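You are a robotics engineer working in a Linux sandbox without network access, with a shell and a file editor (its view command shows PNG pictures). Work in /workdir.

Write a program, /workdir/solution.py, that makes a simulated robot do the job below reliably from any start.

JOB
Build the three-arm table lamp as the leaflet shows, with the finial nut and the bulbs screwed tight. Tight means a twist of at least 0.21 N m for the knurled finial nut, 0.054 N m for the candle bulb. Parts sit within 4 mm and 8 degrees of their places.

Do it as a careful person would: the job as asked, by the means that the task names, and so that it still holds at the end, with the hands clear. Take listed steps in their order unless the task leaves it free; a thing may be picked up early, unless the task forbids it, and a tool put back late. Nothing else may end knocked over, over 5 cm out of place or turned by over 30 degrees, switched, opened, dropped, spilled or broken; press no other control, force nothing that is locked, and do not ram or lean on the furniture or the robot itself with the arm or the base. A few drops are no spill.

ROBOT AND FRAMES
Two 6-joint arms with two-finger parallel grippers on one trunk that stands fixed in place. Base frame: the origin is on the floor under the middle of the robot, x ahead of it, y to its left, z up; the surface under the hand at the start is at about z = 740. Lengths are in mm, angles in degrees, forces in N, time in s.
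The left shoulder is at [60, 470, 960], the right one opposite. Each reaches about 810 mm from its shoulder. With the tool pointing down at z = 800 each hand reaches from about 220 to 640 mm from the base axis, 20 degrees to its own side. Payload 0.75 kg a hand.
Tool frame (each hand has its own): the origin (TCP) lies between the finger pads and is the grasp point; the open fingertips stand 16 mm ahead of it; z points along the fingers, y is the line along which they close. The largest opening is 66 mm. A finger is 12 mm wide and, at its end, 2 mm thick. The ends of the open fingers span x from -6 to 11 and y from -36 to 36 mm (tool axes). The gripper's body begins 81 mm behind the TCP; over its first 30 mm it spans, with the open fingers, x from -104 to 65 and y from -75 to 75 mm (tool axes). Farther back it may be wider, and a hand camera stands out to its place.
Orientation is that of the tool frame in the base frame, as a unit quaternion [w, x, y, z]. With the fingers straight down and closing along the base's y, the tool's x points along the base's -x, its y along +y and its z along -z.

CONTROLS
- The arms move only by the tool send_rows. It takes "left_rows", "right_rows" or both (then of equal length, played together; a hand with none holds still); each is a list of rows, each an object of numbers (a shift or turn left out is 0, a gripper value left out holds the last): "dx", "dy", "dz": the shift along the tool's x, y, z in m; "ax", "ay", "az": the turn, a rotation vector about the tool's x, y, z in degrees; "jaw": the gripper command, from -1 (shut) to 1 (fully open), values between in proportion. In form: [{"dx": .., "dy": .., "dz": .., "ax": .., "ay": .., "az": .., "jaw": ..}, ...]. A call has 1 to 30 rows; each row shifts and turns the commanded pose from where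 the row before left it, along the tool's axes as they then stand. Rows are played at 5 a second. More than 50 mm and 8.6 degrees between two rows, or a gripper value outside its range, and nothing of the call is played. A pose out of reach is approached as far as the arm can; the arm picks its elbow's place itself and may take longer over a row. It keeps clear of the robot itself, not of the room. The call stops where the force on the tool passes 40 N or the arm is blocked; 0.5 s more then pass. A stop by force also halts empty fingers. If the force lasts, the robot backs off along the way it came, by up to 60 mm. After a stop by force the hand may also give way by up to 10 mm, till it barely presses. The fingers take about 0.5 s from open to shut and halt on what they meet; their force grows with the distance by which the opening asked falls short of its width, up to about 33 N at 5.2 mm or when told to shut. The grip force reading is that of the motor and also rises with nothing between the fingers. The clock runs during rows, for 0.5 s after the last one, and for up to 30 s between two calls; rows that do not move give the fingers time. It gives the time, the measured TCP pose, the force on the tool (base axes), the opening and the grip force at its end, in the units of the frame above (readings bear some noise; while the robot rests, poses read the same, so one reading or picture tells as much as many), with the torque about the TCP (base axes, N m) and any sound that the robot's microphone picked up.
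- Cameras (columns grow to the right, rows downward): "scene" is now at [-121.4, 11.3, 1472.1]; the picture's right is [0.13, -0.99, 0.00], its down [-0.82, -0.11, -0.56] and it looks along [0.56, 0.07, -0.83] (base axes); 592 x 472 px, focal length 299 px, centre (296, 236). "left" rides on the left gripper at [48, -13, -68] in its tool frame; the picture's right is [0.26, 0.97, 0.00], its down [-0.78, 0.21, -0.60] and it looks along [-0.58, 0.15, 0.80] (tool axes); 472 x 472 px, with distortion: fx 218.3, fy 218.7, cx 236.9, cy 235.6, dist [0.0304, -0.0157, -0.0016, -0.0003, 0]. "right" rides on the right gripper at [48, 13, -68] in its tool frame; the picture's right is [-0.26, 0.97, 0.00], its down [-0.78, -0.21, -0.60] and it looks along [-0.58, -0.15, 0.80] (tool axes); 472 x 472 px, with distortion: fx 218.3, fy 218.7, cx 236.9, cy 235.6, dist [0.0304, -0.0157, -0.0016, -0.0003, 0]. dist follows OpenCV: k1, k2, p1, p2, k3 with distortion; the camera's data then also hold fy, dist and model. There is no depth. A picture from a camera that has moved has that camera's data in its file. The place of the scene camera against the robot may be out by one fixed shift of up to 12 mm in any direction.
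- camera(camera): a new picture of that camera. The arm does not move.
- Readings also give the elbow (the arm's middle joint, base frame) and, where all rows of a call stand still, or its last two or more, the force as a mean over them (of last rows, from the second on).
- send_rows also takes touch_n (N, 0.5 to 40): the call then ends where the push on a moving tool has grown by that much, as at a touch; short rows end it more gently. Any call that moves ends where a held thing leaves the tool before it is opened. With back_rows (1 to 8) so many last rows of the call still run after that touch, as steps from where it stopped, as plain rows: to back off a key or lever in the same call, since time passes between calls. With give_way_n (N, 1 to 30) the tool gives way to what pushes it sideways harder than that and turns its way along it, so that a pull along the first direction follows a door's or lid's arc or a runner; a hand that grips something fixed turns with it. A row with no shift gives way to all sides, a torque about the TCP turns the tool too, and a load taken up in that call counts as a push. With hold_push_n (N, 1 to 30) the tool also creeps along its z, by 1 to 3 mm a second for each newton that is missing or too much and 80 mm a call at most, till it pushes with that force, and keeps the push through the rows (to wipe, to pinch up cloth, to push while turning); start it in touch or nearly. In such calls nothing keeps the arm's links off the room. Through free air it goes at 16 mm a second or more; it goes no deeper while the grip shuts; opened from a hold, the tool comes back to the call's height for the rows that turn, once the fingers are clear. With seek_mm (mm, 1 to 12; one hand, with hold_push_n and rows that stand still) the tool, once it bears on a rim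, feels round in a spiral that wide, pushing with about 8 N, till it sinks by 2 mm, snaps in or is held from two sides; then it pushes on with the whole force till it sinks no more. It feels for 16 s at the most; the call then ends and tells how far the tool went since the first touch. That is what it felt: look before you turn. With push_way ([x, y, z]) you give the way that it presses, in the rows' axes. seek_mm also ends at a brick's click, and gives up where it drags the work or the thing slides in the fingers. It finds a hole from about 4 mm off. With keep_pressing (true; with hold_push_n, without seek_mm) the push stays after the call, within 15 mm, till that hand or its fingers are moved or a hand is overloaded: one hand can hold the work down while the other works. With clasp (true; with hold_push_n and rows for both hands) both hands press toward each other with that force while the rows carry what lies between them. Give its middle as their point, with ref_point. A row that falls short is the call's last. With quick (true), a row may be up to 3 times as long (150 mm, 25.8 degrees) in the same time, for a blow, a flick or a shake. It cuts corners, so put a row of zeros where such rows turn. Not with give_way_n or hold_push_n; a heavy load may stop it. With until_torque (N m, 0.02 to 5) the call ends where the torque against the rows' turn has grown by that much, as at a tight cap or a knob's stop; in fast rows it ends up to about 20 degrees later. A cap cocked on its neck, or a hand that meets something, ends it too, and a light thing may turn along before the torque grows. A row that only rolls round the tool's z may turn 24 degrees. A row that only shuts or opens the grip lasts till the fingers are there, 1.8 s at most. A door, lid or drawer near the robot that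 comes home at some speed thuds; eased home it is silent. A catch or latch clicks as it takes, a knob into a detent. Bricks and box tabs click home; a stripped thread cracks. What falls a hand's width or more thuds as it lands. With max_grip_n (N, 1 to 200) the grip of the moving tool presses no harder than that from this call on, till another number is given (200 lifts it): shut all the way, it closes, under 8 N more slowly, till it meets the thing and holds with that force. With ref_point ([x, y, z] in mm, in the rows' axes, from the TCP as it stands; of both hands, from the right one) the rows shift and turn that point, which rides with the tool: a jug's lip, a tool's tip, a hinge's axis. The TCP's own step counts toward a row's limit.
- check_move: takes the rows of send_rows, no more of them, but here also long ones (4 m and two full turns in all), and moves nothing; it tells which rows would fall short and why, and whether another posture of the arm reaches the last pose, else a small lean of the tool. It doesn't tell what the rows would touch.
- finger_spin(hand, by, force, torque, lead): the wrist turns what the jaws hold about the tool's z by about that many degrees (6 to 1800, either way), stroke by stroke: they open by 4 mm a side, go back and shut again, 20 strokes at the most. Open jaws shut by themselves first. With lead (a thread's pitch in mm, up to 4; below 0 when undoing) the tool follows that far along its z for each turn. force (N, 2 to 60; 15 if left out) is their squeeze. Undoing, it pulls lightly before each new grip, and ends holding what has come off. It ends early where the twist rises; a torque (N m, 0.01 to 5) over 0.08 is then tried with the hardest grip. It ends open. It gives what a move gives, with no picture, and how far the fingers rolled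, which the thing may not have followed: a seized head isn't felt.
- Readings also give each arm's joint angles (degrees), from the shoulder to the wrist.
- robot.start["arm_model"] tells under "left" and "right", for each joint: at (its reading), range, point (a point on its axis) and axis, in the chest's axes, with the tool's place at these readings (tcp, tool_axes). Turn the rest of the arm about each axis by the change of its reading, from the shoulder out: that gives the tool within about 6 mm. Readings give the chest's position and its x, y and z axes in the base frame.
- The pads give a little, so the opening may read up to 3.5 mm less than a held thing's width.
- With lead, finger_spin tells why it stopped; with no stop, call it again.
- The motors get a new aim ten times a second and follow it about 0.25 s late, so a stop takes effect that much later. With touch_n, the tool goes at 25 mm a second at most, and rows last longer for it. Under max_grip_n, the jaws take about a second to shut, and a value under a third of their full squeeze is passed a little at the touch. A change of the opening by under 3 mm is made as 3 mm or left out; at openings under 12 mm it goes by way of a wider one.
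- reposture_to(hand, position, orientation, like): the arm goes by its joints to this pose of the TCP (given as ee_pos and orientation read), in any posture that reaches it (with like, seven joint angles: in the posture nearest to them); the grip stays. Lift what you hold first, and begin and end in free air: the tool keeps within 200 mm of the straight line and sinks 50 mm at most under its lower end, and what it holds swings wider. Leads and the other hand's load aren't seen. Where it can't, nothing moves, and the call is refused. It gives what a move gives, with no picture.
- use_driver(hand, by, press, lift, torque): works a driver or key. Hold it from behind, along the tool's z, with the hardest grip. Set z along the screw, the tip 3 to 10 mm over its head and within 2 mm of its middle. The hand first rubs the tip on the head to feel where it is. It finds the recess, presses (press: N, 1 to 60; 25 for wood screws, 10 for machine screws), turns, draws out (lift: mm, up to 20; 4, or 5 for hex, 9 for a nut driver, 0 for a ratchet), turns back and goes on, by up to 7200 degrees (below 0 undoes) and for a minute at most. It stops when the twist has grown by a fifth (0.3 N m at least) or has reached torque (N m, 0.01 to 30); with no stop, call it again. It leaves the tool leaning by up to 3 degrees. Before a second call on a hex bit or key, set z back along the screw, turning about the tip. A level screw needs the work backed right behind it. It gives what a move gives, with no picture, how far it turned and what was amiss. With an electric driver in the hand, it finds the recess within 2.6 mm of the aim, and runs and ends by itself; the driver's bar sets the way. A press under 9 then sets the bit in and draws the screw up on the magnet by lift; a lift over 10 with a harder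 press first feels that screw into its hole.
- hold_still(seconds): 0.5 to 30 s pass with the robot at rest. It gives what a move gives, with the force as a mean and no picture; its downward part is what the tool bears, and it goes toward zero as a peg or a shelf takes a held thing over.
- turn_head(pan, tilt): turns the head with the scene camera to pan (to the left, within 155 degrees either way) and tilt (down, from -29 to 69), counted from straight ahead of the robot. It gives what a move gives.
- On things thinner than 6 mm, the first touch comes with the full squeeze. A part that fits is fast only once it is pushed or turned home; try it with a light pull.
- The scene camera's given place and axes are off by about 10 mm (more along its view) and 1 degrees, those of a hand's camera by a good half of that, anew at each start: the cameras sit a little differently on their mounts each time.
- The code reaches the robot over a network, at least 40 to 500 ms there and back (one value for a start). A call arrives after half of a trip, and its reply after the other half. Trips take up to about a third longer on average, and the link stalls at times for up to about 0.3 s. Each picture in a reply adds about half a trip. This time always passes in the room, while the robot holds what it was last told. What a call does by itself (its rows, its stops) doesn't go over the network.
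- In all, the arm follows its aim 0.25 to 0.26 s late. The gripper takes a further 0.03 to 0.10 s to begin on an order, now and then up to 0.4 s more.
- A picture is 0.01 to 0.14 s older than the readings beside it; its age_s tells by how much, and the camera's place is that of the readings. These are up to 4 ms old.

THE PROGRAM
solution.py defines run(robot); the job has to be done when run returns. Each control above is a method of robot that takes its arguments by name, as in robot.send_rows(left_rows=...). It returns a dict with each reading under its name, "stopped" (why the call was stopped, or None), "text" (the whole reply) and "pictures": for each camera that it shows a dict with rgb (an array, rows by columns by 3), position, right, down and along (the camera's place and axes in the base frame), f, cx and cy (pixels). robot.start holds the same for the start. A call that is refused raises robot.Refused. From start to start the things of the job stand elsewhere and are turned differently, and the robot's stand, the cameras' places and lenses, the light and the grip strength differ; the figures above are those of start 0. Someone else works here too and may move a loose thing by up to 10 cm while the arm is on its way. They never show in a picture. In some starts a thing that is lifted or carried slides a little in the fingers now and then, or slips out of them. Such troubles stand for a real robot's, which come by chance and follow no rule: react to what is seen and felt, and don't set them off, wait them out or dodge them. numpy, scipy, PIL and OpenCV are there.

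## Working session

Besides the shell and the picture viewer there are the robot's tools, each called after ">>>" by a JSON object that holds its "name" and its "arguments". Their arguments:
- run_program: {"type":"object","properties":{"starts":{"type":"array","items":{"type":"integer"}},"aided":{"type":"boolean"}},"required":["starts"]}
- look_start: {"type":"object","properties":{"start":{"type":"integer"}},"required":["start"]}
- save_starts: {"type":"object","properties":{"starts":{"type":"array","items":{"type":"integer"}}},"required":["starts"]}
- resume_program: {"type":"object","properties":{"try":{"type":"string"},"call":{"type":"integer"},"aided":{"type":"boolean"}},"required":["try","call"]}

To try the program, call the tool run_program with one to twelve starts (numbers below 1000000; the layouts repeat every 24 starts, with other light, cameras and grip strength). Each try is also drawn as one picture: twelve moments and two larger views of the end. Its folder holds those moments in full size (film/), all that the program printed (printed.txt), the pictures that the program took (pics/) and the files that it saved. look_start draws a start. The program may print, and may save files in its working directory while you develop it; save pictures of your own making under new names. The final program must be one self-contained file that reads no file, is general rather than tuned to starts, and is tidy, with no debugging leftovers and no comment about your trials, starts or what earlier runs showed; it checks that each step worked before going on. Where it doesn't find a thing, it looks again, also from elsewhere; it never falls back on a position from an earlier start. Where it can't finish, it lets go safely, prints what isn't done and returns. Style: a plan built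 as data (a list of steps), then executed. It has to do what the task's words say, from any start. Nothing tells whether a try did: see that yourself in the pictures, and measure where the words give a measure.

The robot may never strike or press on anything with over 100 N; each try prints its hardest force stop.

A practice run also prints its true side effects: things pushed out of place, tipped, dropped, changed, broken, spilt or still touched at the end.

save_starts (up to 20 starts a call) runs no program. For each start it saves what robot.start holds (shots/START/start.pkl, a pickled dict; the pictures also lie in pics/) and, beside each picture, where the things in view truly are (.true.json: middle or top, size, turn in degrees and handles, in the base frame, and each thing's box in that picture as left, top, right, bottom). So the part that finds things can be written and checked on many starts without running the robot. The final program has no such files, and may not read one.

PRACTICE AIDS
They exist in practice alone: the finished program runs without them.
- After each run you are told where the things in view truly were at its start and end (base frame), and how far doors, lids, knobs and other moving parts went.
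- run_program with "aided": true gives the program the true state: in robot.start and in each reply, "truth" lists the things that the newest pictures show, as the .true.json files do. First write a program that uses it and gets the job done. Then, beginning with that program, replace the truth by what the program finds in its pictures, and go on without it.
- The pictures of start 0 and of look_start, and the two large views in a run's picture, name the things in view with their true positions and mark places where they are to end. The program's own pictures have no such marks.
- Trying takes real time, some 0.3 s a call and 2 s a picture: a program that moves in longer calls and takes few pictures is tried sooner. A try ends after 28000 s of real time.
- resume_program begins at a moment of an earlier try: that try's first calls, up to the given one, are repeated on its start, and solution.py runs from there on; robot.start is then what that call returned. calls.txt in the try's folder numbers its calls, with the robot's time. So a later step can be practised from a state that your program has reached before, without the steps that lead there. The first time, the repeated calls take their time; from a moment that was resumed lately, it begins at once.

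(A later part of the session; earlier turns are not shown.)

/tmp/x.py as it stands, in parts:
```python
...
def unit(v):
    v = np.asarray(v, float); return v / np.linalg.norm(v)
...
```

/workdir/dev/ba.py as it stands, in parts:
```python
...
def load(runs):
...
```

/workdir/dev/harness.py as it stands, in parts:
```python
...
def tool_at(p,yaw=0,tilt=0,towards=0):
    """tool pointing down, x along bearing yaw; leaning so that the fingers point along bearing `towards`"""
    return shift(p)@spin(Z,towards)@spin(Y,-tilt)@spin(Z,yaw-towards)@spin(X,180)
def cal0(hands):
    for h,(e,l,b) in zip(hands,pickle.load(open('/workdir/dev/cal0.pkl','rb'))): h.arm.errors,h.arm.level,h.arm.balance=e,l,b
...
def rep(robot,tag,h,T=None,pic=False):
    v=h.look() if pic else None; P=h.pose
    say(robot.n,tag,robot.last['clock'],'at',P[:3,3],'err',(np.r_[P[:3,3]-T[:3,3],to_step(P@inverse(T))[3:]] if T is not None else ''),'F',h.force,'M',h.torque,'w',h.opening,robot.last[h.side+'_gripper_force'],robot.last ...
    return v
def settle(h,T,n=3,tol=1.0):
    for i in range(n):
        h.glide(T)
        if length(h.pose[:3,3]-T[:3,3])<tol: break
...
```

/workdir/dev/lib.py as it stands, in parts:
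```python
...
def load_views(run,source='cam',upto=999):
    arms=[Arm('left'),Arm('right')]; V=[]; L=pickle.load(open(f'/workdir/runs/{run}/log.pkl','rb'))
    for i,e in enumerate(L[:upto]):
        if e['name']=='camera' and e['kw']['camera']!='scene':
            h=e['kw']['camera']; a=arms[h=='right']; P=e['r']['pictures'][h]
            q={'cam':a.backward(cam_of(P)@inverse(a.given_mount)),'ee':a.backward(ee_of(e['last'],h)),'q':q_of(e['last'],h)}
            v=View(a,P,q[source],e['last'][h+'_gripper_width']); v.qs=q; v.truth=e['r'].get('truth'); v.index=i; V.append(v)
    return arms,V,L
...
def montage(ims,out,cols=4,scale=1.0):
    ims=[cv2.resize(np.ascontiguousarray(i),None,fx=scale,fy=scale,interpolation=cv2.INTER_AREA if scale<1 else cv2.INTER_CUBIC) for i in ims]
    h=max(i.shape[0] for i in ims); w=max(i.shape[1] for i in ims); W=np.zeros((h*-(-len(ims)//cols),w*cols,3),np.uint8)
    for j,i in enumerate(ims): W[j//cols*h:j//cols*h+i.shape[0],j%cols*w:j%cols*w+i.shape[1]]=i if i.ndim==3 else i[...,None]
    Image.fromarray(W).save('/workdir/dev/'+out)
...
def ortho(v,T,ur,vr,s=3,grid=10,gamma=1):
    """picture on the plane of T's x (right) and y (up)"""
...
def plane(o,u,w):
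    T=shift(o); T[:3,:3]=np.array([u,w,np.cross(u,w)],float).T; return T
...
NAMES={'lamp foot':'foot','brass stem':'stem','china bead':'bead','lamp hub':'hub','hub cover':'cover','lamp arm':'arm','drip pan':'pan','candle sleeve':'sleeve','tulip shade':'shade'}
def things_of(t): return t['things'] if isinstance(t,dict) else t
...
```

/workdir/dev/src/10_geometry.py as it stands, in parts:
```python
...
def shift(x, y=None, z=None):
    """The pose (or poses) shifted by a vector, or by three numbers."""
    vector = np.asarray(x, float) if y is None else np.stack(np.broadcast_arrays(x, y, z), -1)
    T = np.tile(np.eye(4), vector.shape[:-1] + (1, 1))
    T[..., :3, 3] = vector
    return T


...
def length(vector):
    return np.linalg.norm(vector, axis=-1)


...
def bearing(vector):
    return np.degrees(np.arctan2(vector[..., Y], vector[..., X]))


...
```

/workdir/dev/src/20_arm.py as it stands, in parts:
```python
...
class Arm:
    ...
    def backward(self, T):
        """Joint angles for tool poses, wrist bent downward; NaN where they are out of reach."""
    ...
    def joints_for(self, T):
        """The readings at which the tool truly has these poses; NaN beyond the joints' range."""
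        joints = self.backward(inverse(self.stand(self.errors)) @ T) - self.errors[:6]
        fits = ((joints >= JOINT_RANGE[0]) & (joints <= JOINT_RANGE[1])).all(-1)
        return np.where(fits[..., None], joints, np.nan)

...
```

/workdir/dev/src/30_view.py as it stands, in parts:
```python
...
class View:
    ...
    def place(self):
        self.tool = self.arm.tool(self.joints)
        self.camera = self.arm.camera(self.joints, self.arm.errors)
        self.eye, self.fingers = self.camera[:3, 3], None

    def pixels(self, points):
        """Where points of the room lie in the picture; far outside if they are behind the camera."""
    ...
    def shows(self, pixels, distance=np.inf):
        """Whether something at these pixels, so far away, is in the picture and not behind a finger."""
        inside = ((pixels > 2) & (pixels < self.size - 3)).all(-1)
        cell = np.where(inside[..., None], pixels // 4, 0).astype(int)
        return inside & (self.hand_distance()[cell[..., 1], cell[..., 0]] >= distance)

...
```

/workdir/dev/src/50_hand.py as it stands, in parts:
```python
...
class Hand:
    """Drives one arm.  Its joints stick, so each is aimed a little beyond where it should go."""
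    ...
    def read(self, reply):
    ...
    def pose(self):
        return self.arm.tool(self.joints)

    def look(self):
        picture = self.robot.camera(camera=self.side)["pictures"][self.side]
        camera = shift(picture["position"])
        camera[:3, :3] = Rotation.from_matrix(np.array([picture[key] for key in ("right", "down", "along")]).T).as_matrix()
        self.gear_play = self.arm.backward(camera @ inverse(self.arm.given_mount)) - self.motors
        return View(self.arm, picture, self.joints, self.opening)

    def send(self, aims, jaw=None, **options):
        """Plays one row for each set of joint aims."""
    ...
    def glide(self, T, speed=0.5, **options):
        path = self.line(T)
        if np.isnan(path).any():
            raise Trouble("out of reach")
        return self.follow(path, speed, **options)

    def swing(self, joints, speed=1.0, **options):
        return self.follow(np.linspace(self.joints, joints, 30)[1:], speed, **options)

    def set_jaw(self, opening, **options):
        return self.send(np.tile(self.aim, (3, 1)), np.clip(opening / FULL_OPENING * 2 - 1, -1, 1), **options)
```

View /workdir/runs/012_start0/film.png

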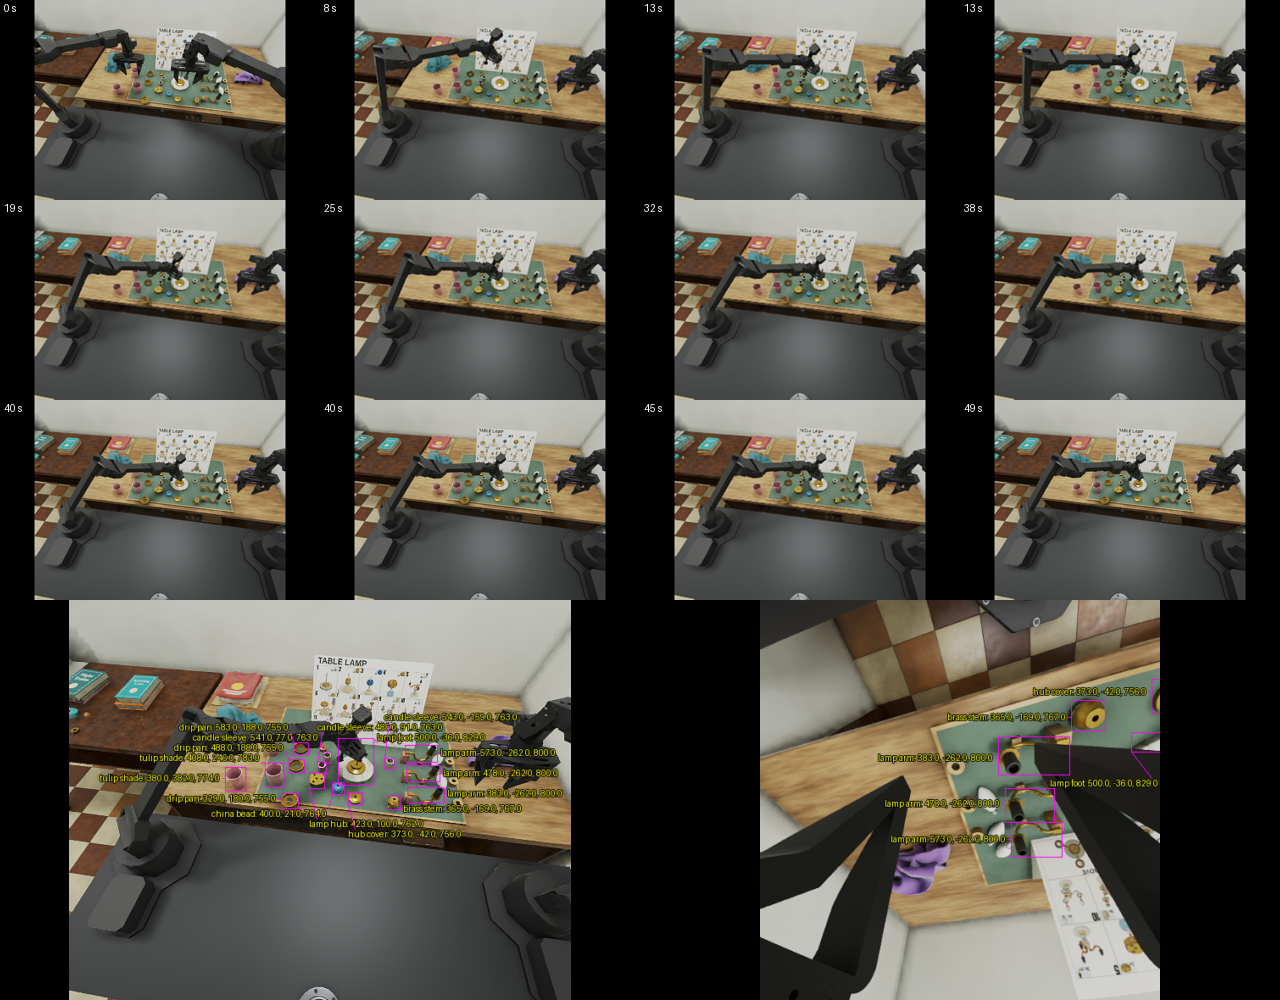

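```bash
cd /workdir/dev; cat > t25.py <<'E'
from lib import *
L=pickle.load(open('/workdir/runs/012_start0/log.pkl','rb'))
for i,e in enumerate(L):
    r=e['r']
    if i>12:
        th=[t for t in things_of(r['truth']) if t['name']=='lamp foot'] if r.get('truth') else None
        if e['name']=='send_rows': print(i,r['clock'],len(e['kw']['left_rows']),r['left_ee_pos'],r['left_wrist_force'],r['left_torque'],r['stopped'],th)
        else: print(i,e['name'],th)
print(L[22]['r']['text'])
montage([L[i]['r']['pictures'][h]['rgb'] for i,h in ((6,'left'),(14,'left'),(16,'left'),(18,'left'),(19,'right'),(24,'left'))],'a.png',3)
E
export OPENBLAS_NUM_THREADS=1; python3 t25.py
```

```text
13 31.9 6 [505.4, -59.9, 854.4] [-5.8, 7.2, 1.9] [-0.04, -0.15, -0.02] None [{'name': 'lamp foot', 'centre': [513.0, -50.0, 829.0], 'size': [132.0, 132.0, 160.0], 'yaw': -90.0, 'tilt': 0, 'foot_top_z': [749.0, 909.0]}]
14 camera [{'name': 'lamp foot', 'centre': [513.0, -50.0, 829.0], 'size': [132.0, 132.0, 160.0], 'yaw': -90.0, 'tilt': 0, 'foot_top_z': [749.0, 909.0]}]
15 34.5 3 [506.2, -60.3, 854.7] [-5.6, 4.5, 4.4] [0.23, 0.11, 0.0] None [{'name': 'lamp foot', 'centre': [513.0, -50.0, 829.0], 'size': [132.0, 132.0, 160.0], 'yaw': -90.0, 'tilt': 0, 'foot_top_z': [749.0, 909.0]}]
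16 camera [{'name': 'lamp foot', 'centre': [513.0, -50.0, 829.0], 'size': [132.0, 132.0, 160.0], 'yaw': -90.0, 'tilt': 0, 'foot_top_z': [749.0, 909.0]}]
17 37.9 8 [503.3, -56.7, 854.8] [12.6, -15.0, -11.6] [-0.15, -0.14, -0.06] None [{'name': 'lamp foot', 'centre': [510.0, -47.0, 829.0], 'size': [132.0, 132.0, 160.0], 'yaw': -90.0, 'tilt': 0, 'foot_top_z': [749.0, 909.0]}]
18 camera [{'name': 'lamp foot', 'centre': [510.0, -47.0, 829.0], 'size': [132.0, 132.0, 160.0], 'yaw': -90.0, 'tilt': 0, 'foot_top_z': [749.0, 909.0]}]
19 camera [{'name': 'lamp foot', 'centre': [509.0, -46.0, 829.0], 'size': [132.0, 132.0, 160.0], 'yaw': -90.0, 'tilt': 0, 'foot_top_z': [749.0, 909.0]}]
20 camera [{'name': 'lamp foot', 'centre': [509.0, -46.0, 829.0], 'size': [132.0, 132.0, 160.0], 'yaw': -91.0, 'tilt': 0, 'foot_top_z': [749.0, 909.0]}]
21 42.5 11 [500.3, -52.3, 854.8] [-2.2, 1.1, 4.3] [0.2, 0.16, -0.05] stopped in row 7 (left hand): the force on the tool passed its limit at 40 N (the readings are from after the stop); the commanded pose is now the measured one [{'name': 'lamp foot', 'centre': [506.0, -42.0, 829.0], 'size': [132.0, 132.0, 160.0], 'yaw': -91.0, 'tilt': 0, 'foot_top_z': [749.0, 909.0]}]
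22 45.4 11 [496.9, -48.4, 854.7] [1.9, -1.9, 0.8] [0.09, 0.2, -0.02] stopped in row 9 (left hand): the force on the tool passed its limit at 40 N (the readings are from after the stop); the commanded pose is now the measured one [{'name': 'lamp foot', 'centre': [502.0, -38.0, 829.0], 'size': [132.0, 132.0, 160.0], 'yaw': -92.0, 'tilt': 0, 'foot_top_z': [749.0, 909.0]}]
23 48.2 11 [495.1, -45.7, 854.7] [2.4, -2.8, 0.4] [0.06, 0.19, -0.03] stopped in row 9 (left hand): the force on the tool passed its limit at 40 N (the readings are from after the stop); the commanded pose is now the measured one [{'name': 'lamp foot', 'centre': [500.0, -36.0, 829.0], 'size': [132.0, 132.0, 160.0], 'yaw': -91.0, 'tilt': 0, 'foot_top_z': [749.0, 909.0]}]
24 camera [{'name': 'lamp foot', 'centre': [500.0, -36.0, 829.0], 'size': [132.0, 132.0, 160.0], 'yaw': -91.0, 'tilt': 0, 'foot_top_z': [749.0, 909.0]}]
clock: 45.4
left_ee_pos: [496.9, -48.4, 854.7]
left_orientation: [0.343, 0.412, 0.833, -0.138]
left_wrist_force: [1.9, -1.9, 0.8]
left_torque: [0.09, 0.2, -0.02]
left_gripper_width: 7.7
left_gripper_force: 33.2
left_joint angles: [50.3, 48.4, 0.0, 64.2, -3.4, 24.2, 0.1]
left_elbow: [228.9, 267.1, 1114.8]
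right_ee_pos: [294.5, -351.4, 999.5]
right_orientation: [-0.044, 0.024, 0.998, 0.025]
right_wrist_force: [0.6, -0.1, -0.4]
right_torque: [-0.05, -0.01, 0.0]
right_gripper_width: 66.0
right_gripper_force: 0.0
right_joint angles: [23.3, -14.6, 0.0, 117.6, 4.8, 80.6, 25.0]
right_elbow: [43.0, -476.8, 1265.0]
left joints allow a turn about the tool's z of: [170.0, -170.0]
chest position: [-0.1, 0.0, 959.9]
chest axes: [[1.0, 0.0, 0.0], [0.0, 1.0, 0.0], [0.0, 0.0, 1.0]]
head pan, tilt: [7.5, 55.9]
stops so far: 2, the hardest at 40 N
stopped in row 9 (left hand): the force on the tool passed its limit at 40 N (the readings are from after the stop); the commanded pose is now the measured one
```

View /workdir/dev/a.png

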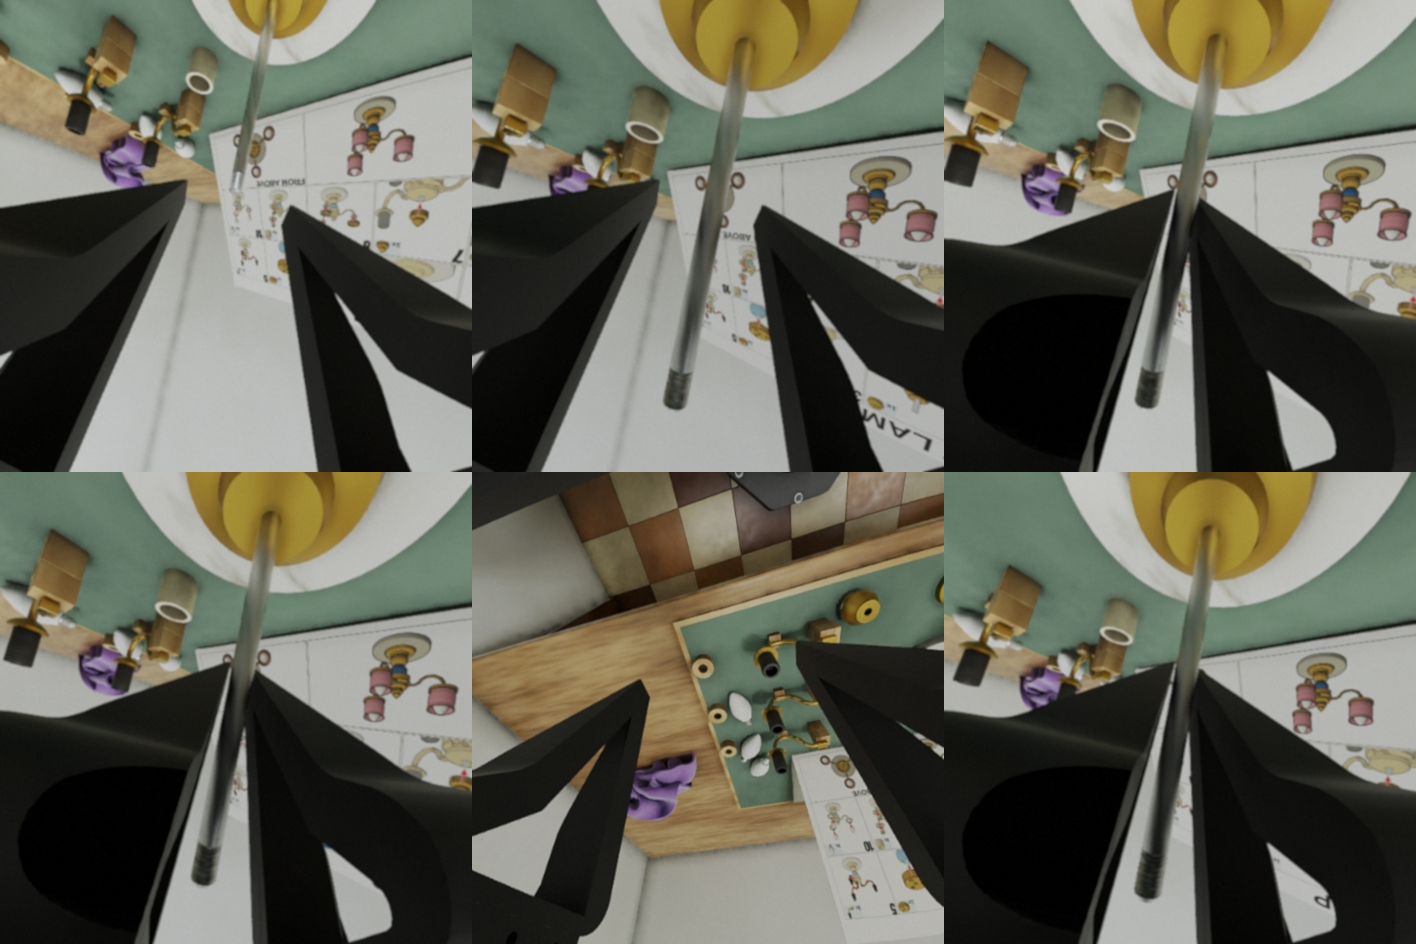

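```bash
cd /workdir/dev; cat > t26.py <<'E'
from lib import *
import json
SL,SR=np.array([60,470]),np.array([60,-470])
for k in range(24):
    T=json.load(open(_g.glob(f'/workdir/shots/{k}/pics/*scene*.true.json')[0]))['things']
    F=np.array(T[0]['centre'][:2])
    print(k,F,'L %.0f R %.0f |'%(length(F-SL),length(F-SR)),' '.join('%s(%d,%d)'%(NAMES[t['name']][:3],*(np.array(t['centre'][:2])-F)) for t in T[1:] if NAMES[t['name']] not in('arm',)))
E
export OPENBLAS_NUM_THREADS=1; python3 t26.py
```

```text
Traceback (most recent call last):
  File "/workdir/dev/t26.py", line 5, in <module>
    T=json.load(open(_g.glob(f'/workdir/shots/{k}/pics/*scene*.true.json')[0]))['things']
                     ^^
NameError: name '_g' is not defined
```

```bash
cd /workdir/dev; sed -i 's/^import json/import json,glob as _g/' t26.py; export OPENBLAS_NUM_THREADS=1; python3 t26.py
```

```text
0 [513. -50.] L 690 R 618 | ste(-148,-119) bea(-113,71) hub(-90,150) cov(-140,8) pan(-184,230) sle(28,127) sha(-105,296) pan(-25,238) sle(-25,141) sha(-133,432) pan(70,238) sle(30,-109)
1 [ 460. -110.] L 705 R 538 | ste(-3,-118) bea(-141,83) hub(-111,160) cov(-148,13) pan(-149,247) sle(-2,150) sha(-126,322) pan(-29,238) sle(94,82) sha(-126,432) pan(66,240) sle(-123,-83)
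2 [470. -99.] L 701 R 553 | ste(12,-113) bea(-140,85) hub(-26,146) cov(-140,8) pan(-119,238) sle(96,172) sha(-83,329) pan(-24,238) sle(-107,176) sha(-6,463) pan(71,238) sle(-150,-67)
3 [534. -45.] L 700 R 637 | ste(-131,-118) bea(-138,88) hub(-87,152) cov(-139,11) pan(-176,230) sle(3,150) sha(-167,337) pan(-20,239) sle(97,78) sha(-47,437) pan(60,235) sle(3,-106)
4 [ 463. -100.] L 698 R 547 | ste(-11,-104) bea(8,101) hub(-137,123) cov(-140,8) pan(-120,238) sle(-6,172) sha(-120,324) pan(-25,238) sle(105,36) sha(-35,446) pan(70,238) sle(95,-85)
5 [513. -50.] L 690 R 618 | ste(-182,117) bea(-110,79) hub(-90,150) cov(-150,-1) pan(-120,238) sle(-14,106) sha(-150,345) pan(-25,238) sle(98,32) sha(51,437) pan(70,238) sle(20,-100)
6 [510. -60.] L 695 R 609 | ste(84,-113) bea(84,165) hub(-66,111) cov(-140,6) pan(-166,236) sle(27,130) sha(-124,322) pan(-28,238) sle(99,42) sha(65,404) pan(67,239) sle(-83,-166)
7 [463.   0.] L 619 R 619 | ste(-188,-95) bea(-140,85) hub(-144,158) cov(-111,7) pan(-120,238) sle(-29,141) sha(38,429) pan(-25,238) sle(102,-1) sha(-65,448) pan(72,227) sle(-18,-115)
8 [513.   0.] L 653 R 653 | ste(-183,-194) bea(-111,80) hub(-90,150) cov(-152,-2) pan(-120,238) sle(-13,110) sha(-117,416) pan(-25,238) sle(65,105) sha(-89,321) pan(78,226) sle(74,-118)
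9 [413. 100.] L 511 R 670 | ste(-55,-116) bea(-140,85) hub(-90,150) cov(-135,2) pan(-120,238) sle(-33,154) sha(-113,380) pan(-25,238) sle(10,98) sha(-1,422) pan(70,238) sle(26,-113)
10 [513.  50.] L 618 R 690 | ste(-159,-112) bea(-124,127) hub(-53,112) cov(-134,-4) pan(-120,238) sle(-4,176) sha(-155,330) pan(-25,238) sle(67,100) sha(158,263) pan(70,238) sle(0,-104)
11 [523.  -2.] L 661 R 658 | ste(-75,-109) bea(-125,84) hub(-10,150) cov(-140,10) pan(-116,240) sle(-152,166) sha(-90,466) pan(-21,238) sle(-100,-50) sha(-20,438) pan(74,237) sle(94,-87)
12 [423. -97.] L 673 R 520 | ste(-55,-109) bea(-118,78) hub(-89,150) cov(-138,-39) pan(-119,238) sle(-24,172) sha(-116,349) pan(-24,238) sle(95,79) sha(21,327) pan(71,237) sle(41,-132)
13 [461.  -8.] L 624 R 612 | ste(-184,-109) bea(-140,86) hub(-90,151) cov(-138,-3) pan(-136,248) sle(-22,98) sha(-152,441) pan(-25,239) sle(95,80) sha(-38,427) pan(58,235) sle(100,-105)
14 [493. -90.] L 708 R 576 | ste(-120,-30) bea(-88,118) hub(-70,190) cov(-120,48) pan(-161,337) sle(40,184) sha(-126,465) pan(-5,278) sle(8,110) sha(63,426) pan(90,278) sle(-161,-89)
15 [513.  50.] L 618 R 690 | ste(-165,135) bea(-138,67) hub(-90,150) cov(-122,-7) pan(-120,238) sle(-3,100) sha(-138,417) pan(-25,238) sle(95,80) sha(-90,315) pan(70,238) sle(123,-242)
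16 [513.   0.] L 653 R 653 | ste(-107,-104) bea(-136,119) hub(-56,159) cov(-135,19) pan(-184,268) sle(98,14) sha(-172,401) pan(-41,238) sle(95,80) sha(-65,420) pan(37,240) sle(18,-109)
17 [528.  41.] L 635 R 693 | ste(-134,-108) bea(-105,69) hub(-91,150) cov(-128,0) pan(-121,238) sle(43,166) sha(-121,324) pan(-26,238) sle(94,80) sha(-162,450) pan(69,238) sle(5,-115)
18 [456.  43.] L 582 R 648 | ste(-174,-62) bea(-140,86) hub(-72,115) cov(-140,9) pan(-120,239) sle(46,99) sha(-132,322) pan(-25,239) sle(23,163) sha(-93,419) pan(70,238) sle(-54,-131)
19 [462. -79.] L 680 R 561 | ste(-72,-133) bea(-119,75) hub(-124,149) cov(-120,-2) pan(-96,228) sle(22,138) sha(-123,372) pan(-1,226) sle(116,66) sha(7,334) pan(94,225) sle(27,-125)
20 [494.  76.] L 586 R 697 | ste(-121,-46) bea(-121,109) hub(-71,174) cov(-121,32) pan(-101,262) sle(107,182) sha(-101,348) pan(-6,262) sle(12,111) sha(6,413) pan(89,262) sle(107,-110)
21 [563. -50.] L 723 R 655 | ste(-108,-117) bea(-154,174) hub(-90,150) cov(-140,8) pan(-120,238) sle(-140,76) sha(-90,344) pan(-25,238) sle(-109,-50) sha(-104,444) pan(70,238) sle(-32,-102)
22 [471. -55.] L 667 R 584 | ste(-48,-115) bea(-138,88) hub(-59,130) cov(-121,12) pan(-114,241) sle(18,142) sha(-110,461) pan(-19,239) sle(89,96) sha(170,264) pan(76,237) sle(8,-177)
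23 [ 483. -103.] L 712 R 560 | ste(-124,-89) bea(-110,88) hub(-60,153) cov(-122,-14) pan(-90,241) sle(-119,164) sha(104,339) pan(5,241) sle(125,83) sha(191,334) pan(100,241) sle(20,-101)
```

```bash
cd /workdir/dev; cat >> lib.py <<'E'
def views0(runs,calib=None):
    arms=[Arm('left'),Arm('right')]
    for a,(e,l,b) in zip(arms,pickle.load(open('/workdir/dev/cal0.pkl','rb'))): a.errors,a.level,a.balance=e,l,b
    W=[]
    for run in runs:
        for v in load_views(run)[1]: v.arm=arms[v.arm.side=='right']; v.place(); v.run=run; W.append(v)
    return W
E
cat > t27.py <<'E'
from lib import *
W=[v for v in views0(['008_start0']) if v.index>40]
print([(v.index,v.eye.round()) for v in W])
W={v.index:v for v in W}; k=sorted(W)
T=plane([383,-215,800],[0,-1,0],[0,0,1])
ims=[ortho(W[i],T,(-20,110),(-55,50),5,10,.7) for i in (k[-5],k[-4],k[-3])]
T=plane([500,-370,765],[1,0,0],[0,1,0])
ims+=[ortho(W[i],T,(-45,135),(-60,80),3.6,10,.9) for i in (k[-9],k[-8],k[-7])]
montage(ims,'a.png',3)
E
export OPENBLAS_NUM_THREADS=1; python3 t27.py
```

```text
[(44, array([ 381., -416.,  962.])), (47, array([ 440., -472.,  909.])), (50, array([ 501., -390.,  930.])), (53, array([ 323., -404.,  916.])), (56, array([ 265., -329.,  905.])), (59, array([ 251., -232.,  905.])), (62, array([ 313., -175.,  915.])), (65, array([ 402., -282.,  957.])), (68, array([ 396., -309.,  960.]))]
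```

View /workdir/dev/a.png

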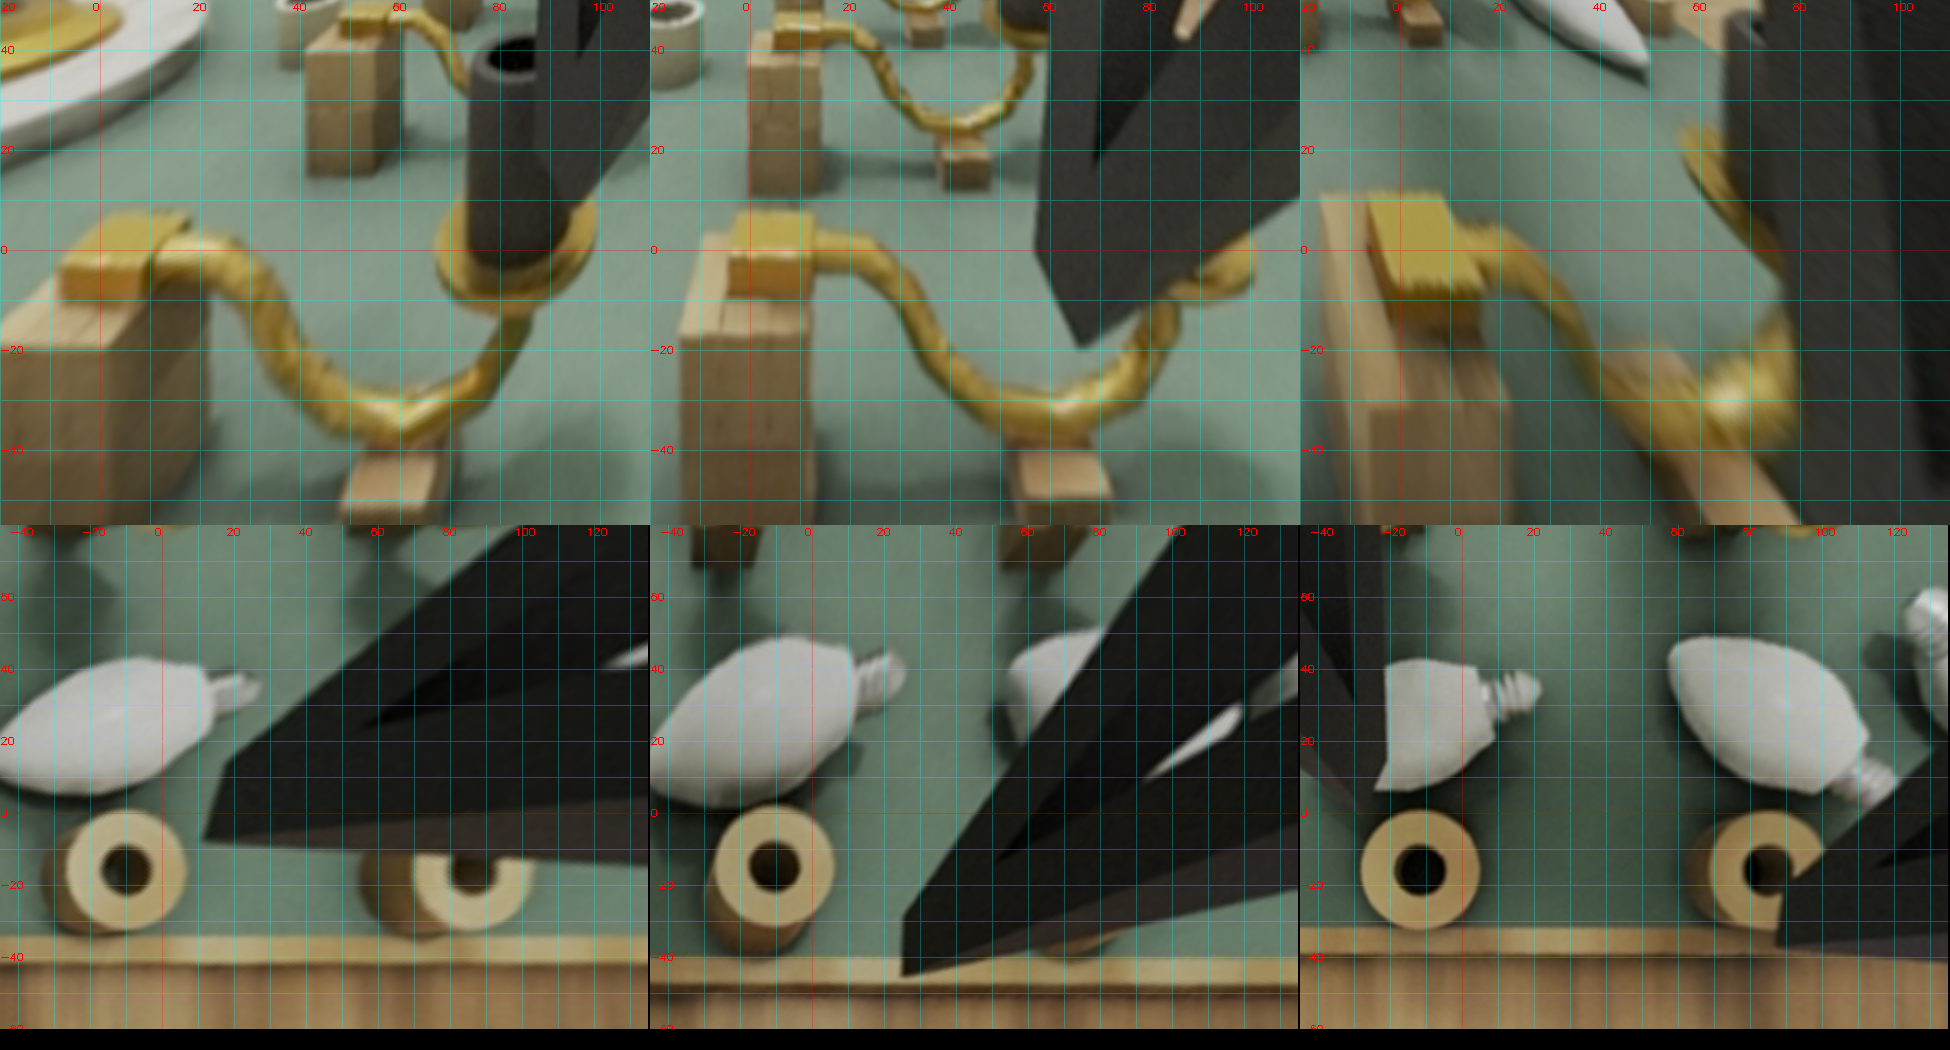

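```bash
cd /workdir/dev; cat > ../solution.py <<'E'
exec(open('/workdir/dev/harness.py').read())
def experiment(robot):
    L,R=hands=[Hand(robot,s) for s in('left','right')]; cal0(hands)
    F=np.array([513,-50,815.]); b=bearing(F-R.arm.shoulder)
    G=tool_at(F,b+180,50,b)@shift(-3.5,0,-4)
    pre=shift(0,0,50)@G@shift(0,0,-50)
    R.swing(R.arm.joints_for(shift(0,0,100)@pre),jaw=0.2); settle(R,pre); rep(robot,'pre',R,pre,1)
    settle(R,G@shift(0,0,-30)); settle(R,G); rep(robot,'at',R,G,1)
    R.set_jaw(0); rep(robot,'shut',R,G,1)
    q=R.aim-R.joints
    for k in range(1,9):
        T=shift(-8*k*1.25,-6*k*1.25,0)@G; R.send(np.linspace(R.aim,R.arm.joints_for(T)+q,5)[1:]); rep(robot,'pull',R,T)
        if robot.last['stopped']: break
    R.look(); print([t for t in things_of(robot.log[-1]['r']['truth']) if 'foot' in t['name']])
    R.set_jaw(40); rep(robot,'open',R,T,1)
    T=R.pose@shift(0,0,-70); R.glide(T,.3); rep(robot,'back',R,T,1)
    R.glide(shift(0,0,100)@T)
E
```

```text
(no output)
```

>>> {"name": "run_program", "arguments": {"starts": [0], "aided": true}}

```text
start 0: the program ran to its end; ended at 4 s after 1 calls; force stops 0; side effects: none; picture: runs/013_start0/film.png
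truly, at the start (base frame, mm): lamp foot middle [513.0, -50.0, 829.0], turned -90.0 degrees; brass stem middle [365.0, -169.0, 767.0], turned 66.0 degrees; china bead middle [400.0, 21.0, 764.0], turned -114.0 degrees; lamp hub middle [423.0, 100.0, 762.0], turned -90.0 degrees; hub cover middle [373.0, -42.0, 756.0], turned -90.0 degrees; lamp arm middle [383.0, -262.0, 800.0], turned -90.0 degrees; drip pan middle [329.0, 180.0, 755.0], turned 77.0 degrees; candle sleeve middle [541.0, 77.0, 763.0], turned 12.0 degrees; tulip shade middle [408.0, 246.0, 783.0], turned 79.0 degrees; lamp arm middle [478.0, -262.0, 800.0], turned -90.0 degrees; drip pan middle [488.0, 188.0, 755.0], turned -90.0 degrees; candle sleeve middle [488.0, 91.0, 763.0], turned 56.0 degrees; tulip shade middle [380.0, 382.0, 774.0], turned -44.0 degrees; lamp arm middle [573.0, -262.0, 800.0], turned -90.0 degrees; drip pan middle [583.0, 188.0, 755.0], turned -90.0 degrees; candle sleeve middle [543.0, -159.0, 763.0], turned -45.0 degrees
truly, at the end (base frame, mm): lamp foot middle [513.0, -50.0, 829.0], turned -90.0 degrees; brass stem middle [365.0, -169.0, 767.0], turned 66.0 degrees; china bead middle [400.0, 21.0, 764.0], turned -114.0 degrees; lamp hub middle [423.0, 100.0, 762.0], turned -90.0 degrees; hub cover middle [373.0, -42.0, 756.0], turned -90.0 degrees; lamp arm middle [383.0, -262.0, 800.0], turned -90.0 degrees; drip pan middle [329.0, 180.0, 755.0], turned 77.0 degrees; candle sleeve middle [541.0, 77.0, 763.0], turned 12.0 degrees; tulip shade middle [408.0, 246.0, 783.0], turned 79.0 degrees; lamp arm middle [478.0, -262.0, 800.0], turned -90.0 degrees; drip pan middle [488.0, 188.0, 755.0], turned -90.0 degrees; candle sleeve middle [488.0, 91.0, 763.0], turned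 56.0 degrees; tulip shade middle [380.0, 382.0, 774.0], turned -44.0 degrees; lamp arm middle [573.0, -262.0, 800.0], turned -90.0 degrees; drip pan middle [583.0, 188.0, 755.0], turned -90.0 degrees; candle sleeve middle [543.0, -159.0, 763.0], turned -45.0 degrees
Traceback (most recent call last):
  File "<string>", line 23, in run
  File "solution.py", line 7, in experiment
    R.swing(R.arm.joints_for(shift(0,0,100)@pre),jaw=0.2); settle(R,pre); rep(robot,'pre',R,pre,1)
                                                           ~~~~~~^^^^^^^
  File "<string>", line 32, in settle
  File "/workdir/dev/src/50_hand.py", line 96, in glide
    raise Trouble("out of reach")
<run_path>.Trouble: out of reach
```

```bash
cd /workdir/runs/013_start0; cat out.txt | sed 's/  */ /g'
```

```text
Traceback (most recent call last):
 File "<string>", line 23, in run
 File "solution.py", line 7, in experiment
 R.swing(R.arm.joints_for(shift(0,0,100)@pre),jaw=0.2); settle(R,pre); rep(robot,'pre',R,pre,1)
 ~~~~~~^^^^^^^
 File "<string>", line 32, in settle
 File "/workdir/dev/src/50_hand.py", line 96, in glide
 raise Trouble("out of reach")
<run_path>.Trouble: out of reach
```

```bash
cd /workdir/dev; sed -i 's/b=bearing(F-R.arm.shoulder)/b=bearing(F-R.arm.shoulder)-38/' ../solution.py; cat > t28.py <<'E'
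exec(open('harness.py').read())
a=Arm('right'); F=np.array([513,-50,815.]); b=bearing(F-a.shoulder)-38
G=tool_at(F,b+180,50,b)@shift(-3.5,0,-4); pre=shift(0,0,50)@G@shift(0,0,-50)
for T in (shift(0,0,100)@pre,pre,G,shift(-80,-60,0)@G,shift(-80,-60,0)@G@shift(0,0,-70),shift(-80,-60,100)@G@shift(0,0,-70)): print(a.backward(T))
E
export OPENBLAS_NUM_THREADS=1; python3 t28.py
```

```text
[ 57.06  26.92  76.49 -49.54  52.74  75.05]
[ 57.06  34.12  84.56 -60.77  43.94  91.83]
[ 53.63  46.91  78.2  -67.76  38.51  98.69]
[ 57.66  33.58 105.92 -83.88  37.87 122.55]
[ 64.1   23.44 113.09 -76.51  42.62 119.17]
[ 64.1   11.74 107.81 -60.92  48.89  97.  ]
```

>>> {"name": "run_program", "arguments": {"starts": [0], "aided": true}}

```text
start 0: the program ran to its end; ended at 52 s after 26 calls; force stops 0; side effects: none; picture: runs/014_start0/film.png
truly, at the start (base frame, mm): lamp foot middle [513.0, -50.0, 829.0], turned -90.0 degrees; brass stem middle [365.0, -169.0, 767.0], turned 66.0 degrees; china bead middle [400.0, 21.0, 764.0], turned -114.0 degrees; lamp hub middle [423.0, 100.0, 762.0], turned -90.0 degrees; hub cover middle [373.0, -42.0, 756.0], turned -90.0 degrees; lamp arm middle [383.0, -262.0, 800.0], turned -90.0 degrees; drip pan middle [329.0, 180.0, 755.0], turned 77.0 degrees; candle sleeve middle [541.0, 77.0, 763.0], turned 12.0 degrees; tulip shade middle [408.0, 246.0, 783.0], turned 79.0 degrees; lamp arm middle [478.0, -262.0, 800.0], turned -90.0 degrees; drip pan middle [488.0, 188.0, 755.0], turned -90.0 degrees; candle sleeve middle [488.0, 91.0, 763.0], turned 56.0 degrees; tulip shade middle [380.0, 382.0, 774.0], turned -44.0 degrees; lamp arm middle [573.0, -262.0, 800.0], turned -90.0 degrees; drip pan middle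 [583.0, 188.0, 755.0], turned -90.0 degrees; candle sleeve middle [543.0, -159.0, 763.0], turned -45.0 degrees
truly, at the end (base frame, mm): lamp foot middle [434.0, -109.0, 829.0], turned -83.0 degrees; brass stem middle [365.0, -169.0, 767.0], turned 66.0 degrees; china bead middle [400.0, 21.0, 764.0], turned -114.0 degrees; lamp hub middle [423.0, 100.0, 762.0], turned -90.0 degrees; hub cover middle [373.0, -42.0, 756.0], turned -90.0 degrees; lamp arm middle [383.0, -262.0, 800.0], turned -90.0 degrees; drip pan middle [329.0, 180.0, 755.0], turned 77.0 degrees; candle sleeve middle [541.0, 77.0, 763.0], turned 12.0 degrees; tulip shade middle [408.0, 246.0, 783.0], turned 79.0 degrees; lamp arm middle [478.0, -262.0, 800.0], turned -90.0 degrees; drip pan middle [488.0, 188.0, 755.0], turned -90.0 degrees; candle sleeve middle [488.0, 91.0, 763.0], turned 56.0 degrees; tulip shade middle [380.0, 382.0, 774.0], turned -44.0 degrees; lamp arm middle [573.0, -262.0, 800.0], turned -90.0 degrees; drip pan middle [583.0, 188.0, 755.0], turned -90.0 degrees; candle sleeve middle [543.0, -159.0, 763.0], turned -45.0 degrees
[{'name': 'lamp foot', 'centre': [434.0, -109.0, 829.0], 'size': [132.0, 132.0, 160.0], 'yaw': -83.0, 'tilt': 0, 'foot_top_z': [749.0, 909.0]}]
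```

```bash
cd /workdir/runs/014_start0; cat out.txt | sed 's/  */ /g'
```

```text
3 pre 6.5 at [475.02 -53.08 903.13] err [ 1. 0.22 0.74 -0.21 0. 0.49] F [-1.3 -0.1 1.7] M [-0.07 0.05 -0.14] w 40.0 0.0 None {}
10 at 22.0 at [511.71 -51.85 817.31] err [-0.48 -1.78 -2.94 -0.22 0.02 -0.07] F [ 4.7 4.5 -2.7] M [-0.02 0.02 -0.1 ] w 40.0 0.0 None {}
12 shut 24.7 at [510.89 -51.13 817.6 ] err [-1.29 -1.06 -2.66 -0.26 -0.03 0.02] F [3.4 1.6 0.1] M [ 0.11 -0.04 0.12] w 7.7 33.1 None {}
13 pull 27.4 at [503.38 -57.71 817.48] err [ 1.19 -0.15 -2.77 -0.23 -0.14 0.09] F [ 9.5 9.5 -0.9] M [-0.11 -0.07 -0.16] w 7.7 32.8 None {}
14 pull 29.3 at [493.33 -65.29 817.58] err [ 1.14 -0.23 -2.67 -0.2 0.1 0.15] F [ 8.2 9.1 -2.2] M [-0.08 -0.07 -0.1 ] w 7.7 32.5 None {}
15 pull 31.1 at [482.9 -73.09 817.09] err [ 0.71 -0.52 -3.16 -0.13 0.13 0.11] F [ 7. 7.7 -0.4] M [-0.12 0.03 -0.1 ] w 7.7 32.6 None {}
16 pull 33.0 at [473.11 -80.44 817.63] err [ 0.92 -0.37 -2.62 -0.06 0.04 0.3 ] F [ 7.7 8.4 -3.5] M [-0.14 -0.03 -0.15] w 7.7 33.5 None {}
17 pull 35.2 at [465.06 -86.51 817.46] err [ 2.87 1.06 -2.79 -0.24 -0.05 -0.04] F [ 8.1 9.1 -3.8] M [-0.03 0.04 -0.07] w 7.7 33.1 None {}
18 pull 37.1 at [452.2 -93.59 817.73] err [ 0.01 1.48 -2.52 -0.52 0.25 0.35] F [ 7.2 8.1 -4.8] M [-0.15 -0.05 -0.03] w 7.5 32.9 None {}
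19 pull 38.9 at [ 441.86 -101.16 817.71] err [-0.33 1.41 -2.55 -0.26 -0.06 0.35] F [ 6.9 8.6 -4.3] M [-0.01 -0.03 0. ] w 7.7 33.1 None {}
20 pull 40.7 at [ 431.61 -108.99 817.76] err [-0.57 1.08 -2.49 -0.51 0.25 0.61] F [ 6.8 8.3 -3.7] M [-0.1 0. 0.01] w 7.5 33.3 None {}
23 open 43.5 at [ 431.43 -109.67 818.85] err [-0.76 0.39 -1.4 0.06 -0.04 0.25] F [ 3.6 4.9 -4.4] M [0.13 0.1 0.05] w 40.5 0.0 None {}
25 back 47.8 at [ 379.69 -114.92 864.9 ] err [ 1.7 -0.44 1.09 0.17 -0.09 -0.22] F [ 3.3 4.7 -3.5] M [0.08 0.03 0.14] w 40.5 0.0 None {}
```

```bash
cd /workdir/dev; cat >> lib.py <<'E'
def side(v,p,r,zr,s=6,grid=5,gamma=.75):
    d=unit((np.array(p)-v.eye)*[1,1,0]); return ortho(v,plane(p,np.cross(d,UP),UP),(-r,r),zr,s,grid,gamma)
E
cat > t29.py <<'E'
from lib import *
W=views0(['005_start0','006_start0','012_start0'])
ims=[]
for p,r,h,s in (([591,98,749.],25,45,6),([408,246,749.],40,80,3.6)):
    p=np.array(p); c=p+[0,0,h/2]
    V=[v for v in W if v.shows(v.pixels(c),length(v.eye-c)) and v.shows(v.pixels(p),length(v.eye-c))]
    V.sort(key=lambda v:length(v.eye-c)*(1+2*abs(unit(v.eye-c)[2])**2))
    print([(v.run,v.index,round(length(v.eye-c)),round(np.degrees(np.arcsin(unit(v.eye-c)[2])))) for v in V[:6]])
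    ims+=[side(v,p,r,(-10,h),s,5 if r<30 else 10) for v in V[:6]]
montage(ims,'a.png',6)
E
export OPENBLAS_NUM_THREADS=1; python3 t29.py
```

```text
[('005_start0', 15, 104, 55), ('005_start0', 23, 249, 19), ('005_start0', 76, 333, 12), ('005_start0', 27, 342, 9), ('005_start0', 35, 333, 13), ('005_start0', 80, 314, 29)]
[('005_start0', 35, 114, 31), ('005_start0', 31, 140, 87), ('006_start0', 159, 314, 42), ('006_start0', 169, 277, 56), ('006_start0', 163, 266, 61), ('006_start0', 171, 288, 56)]
```

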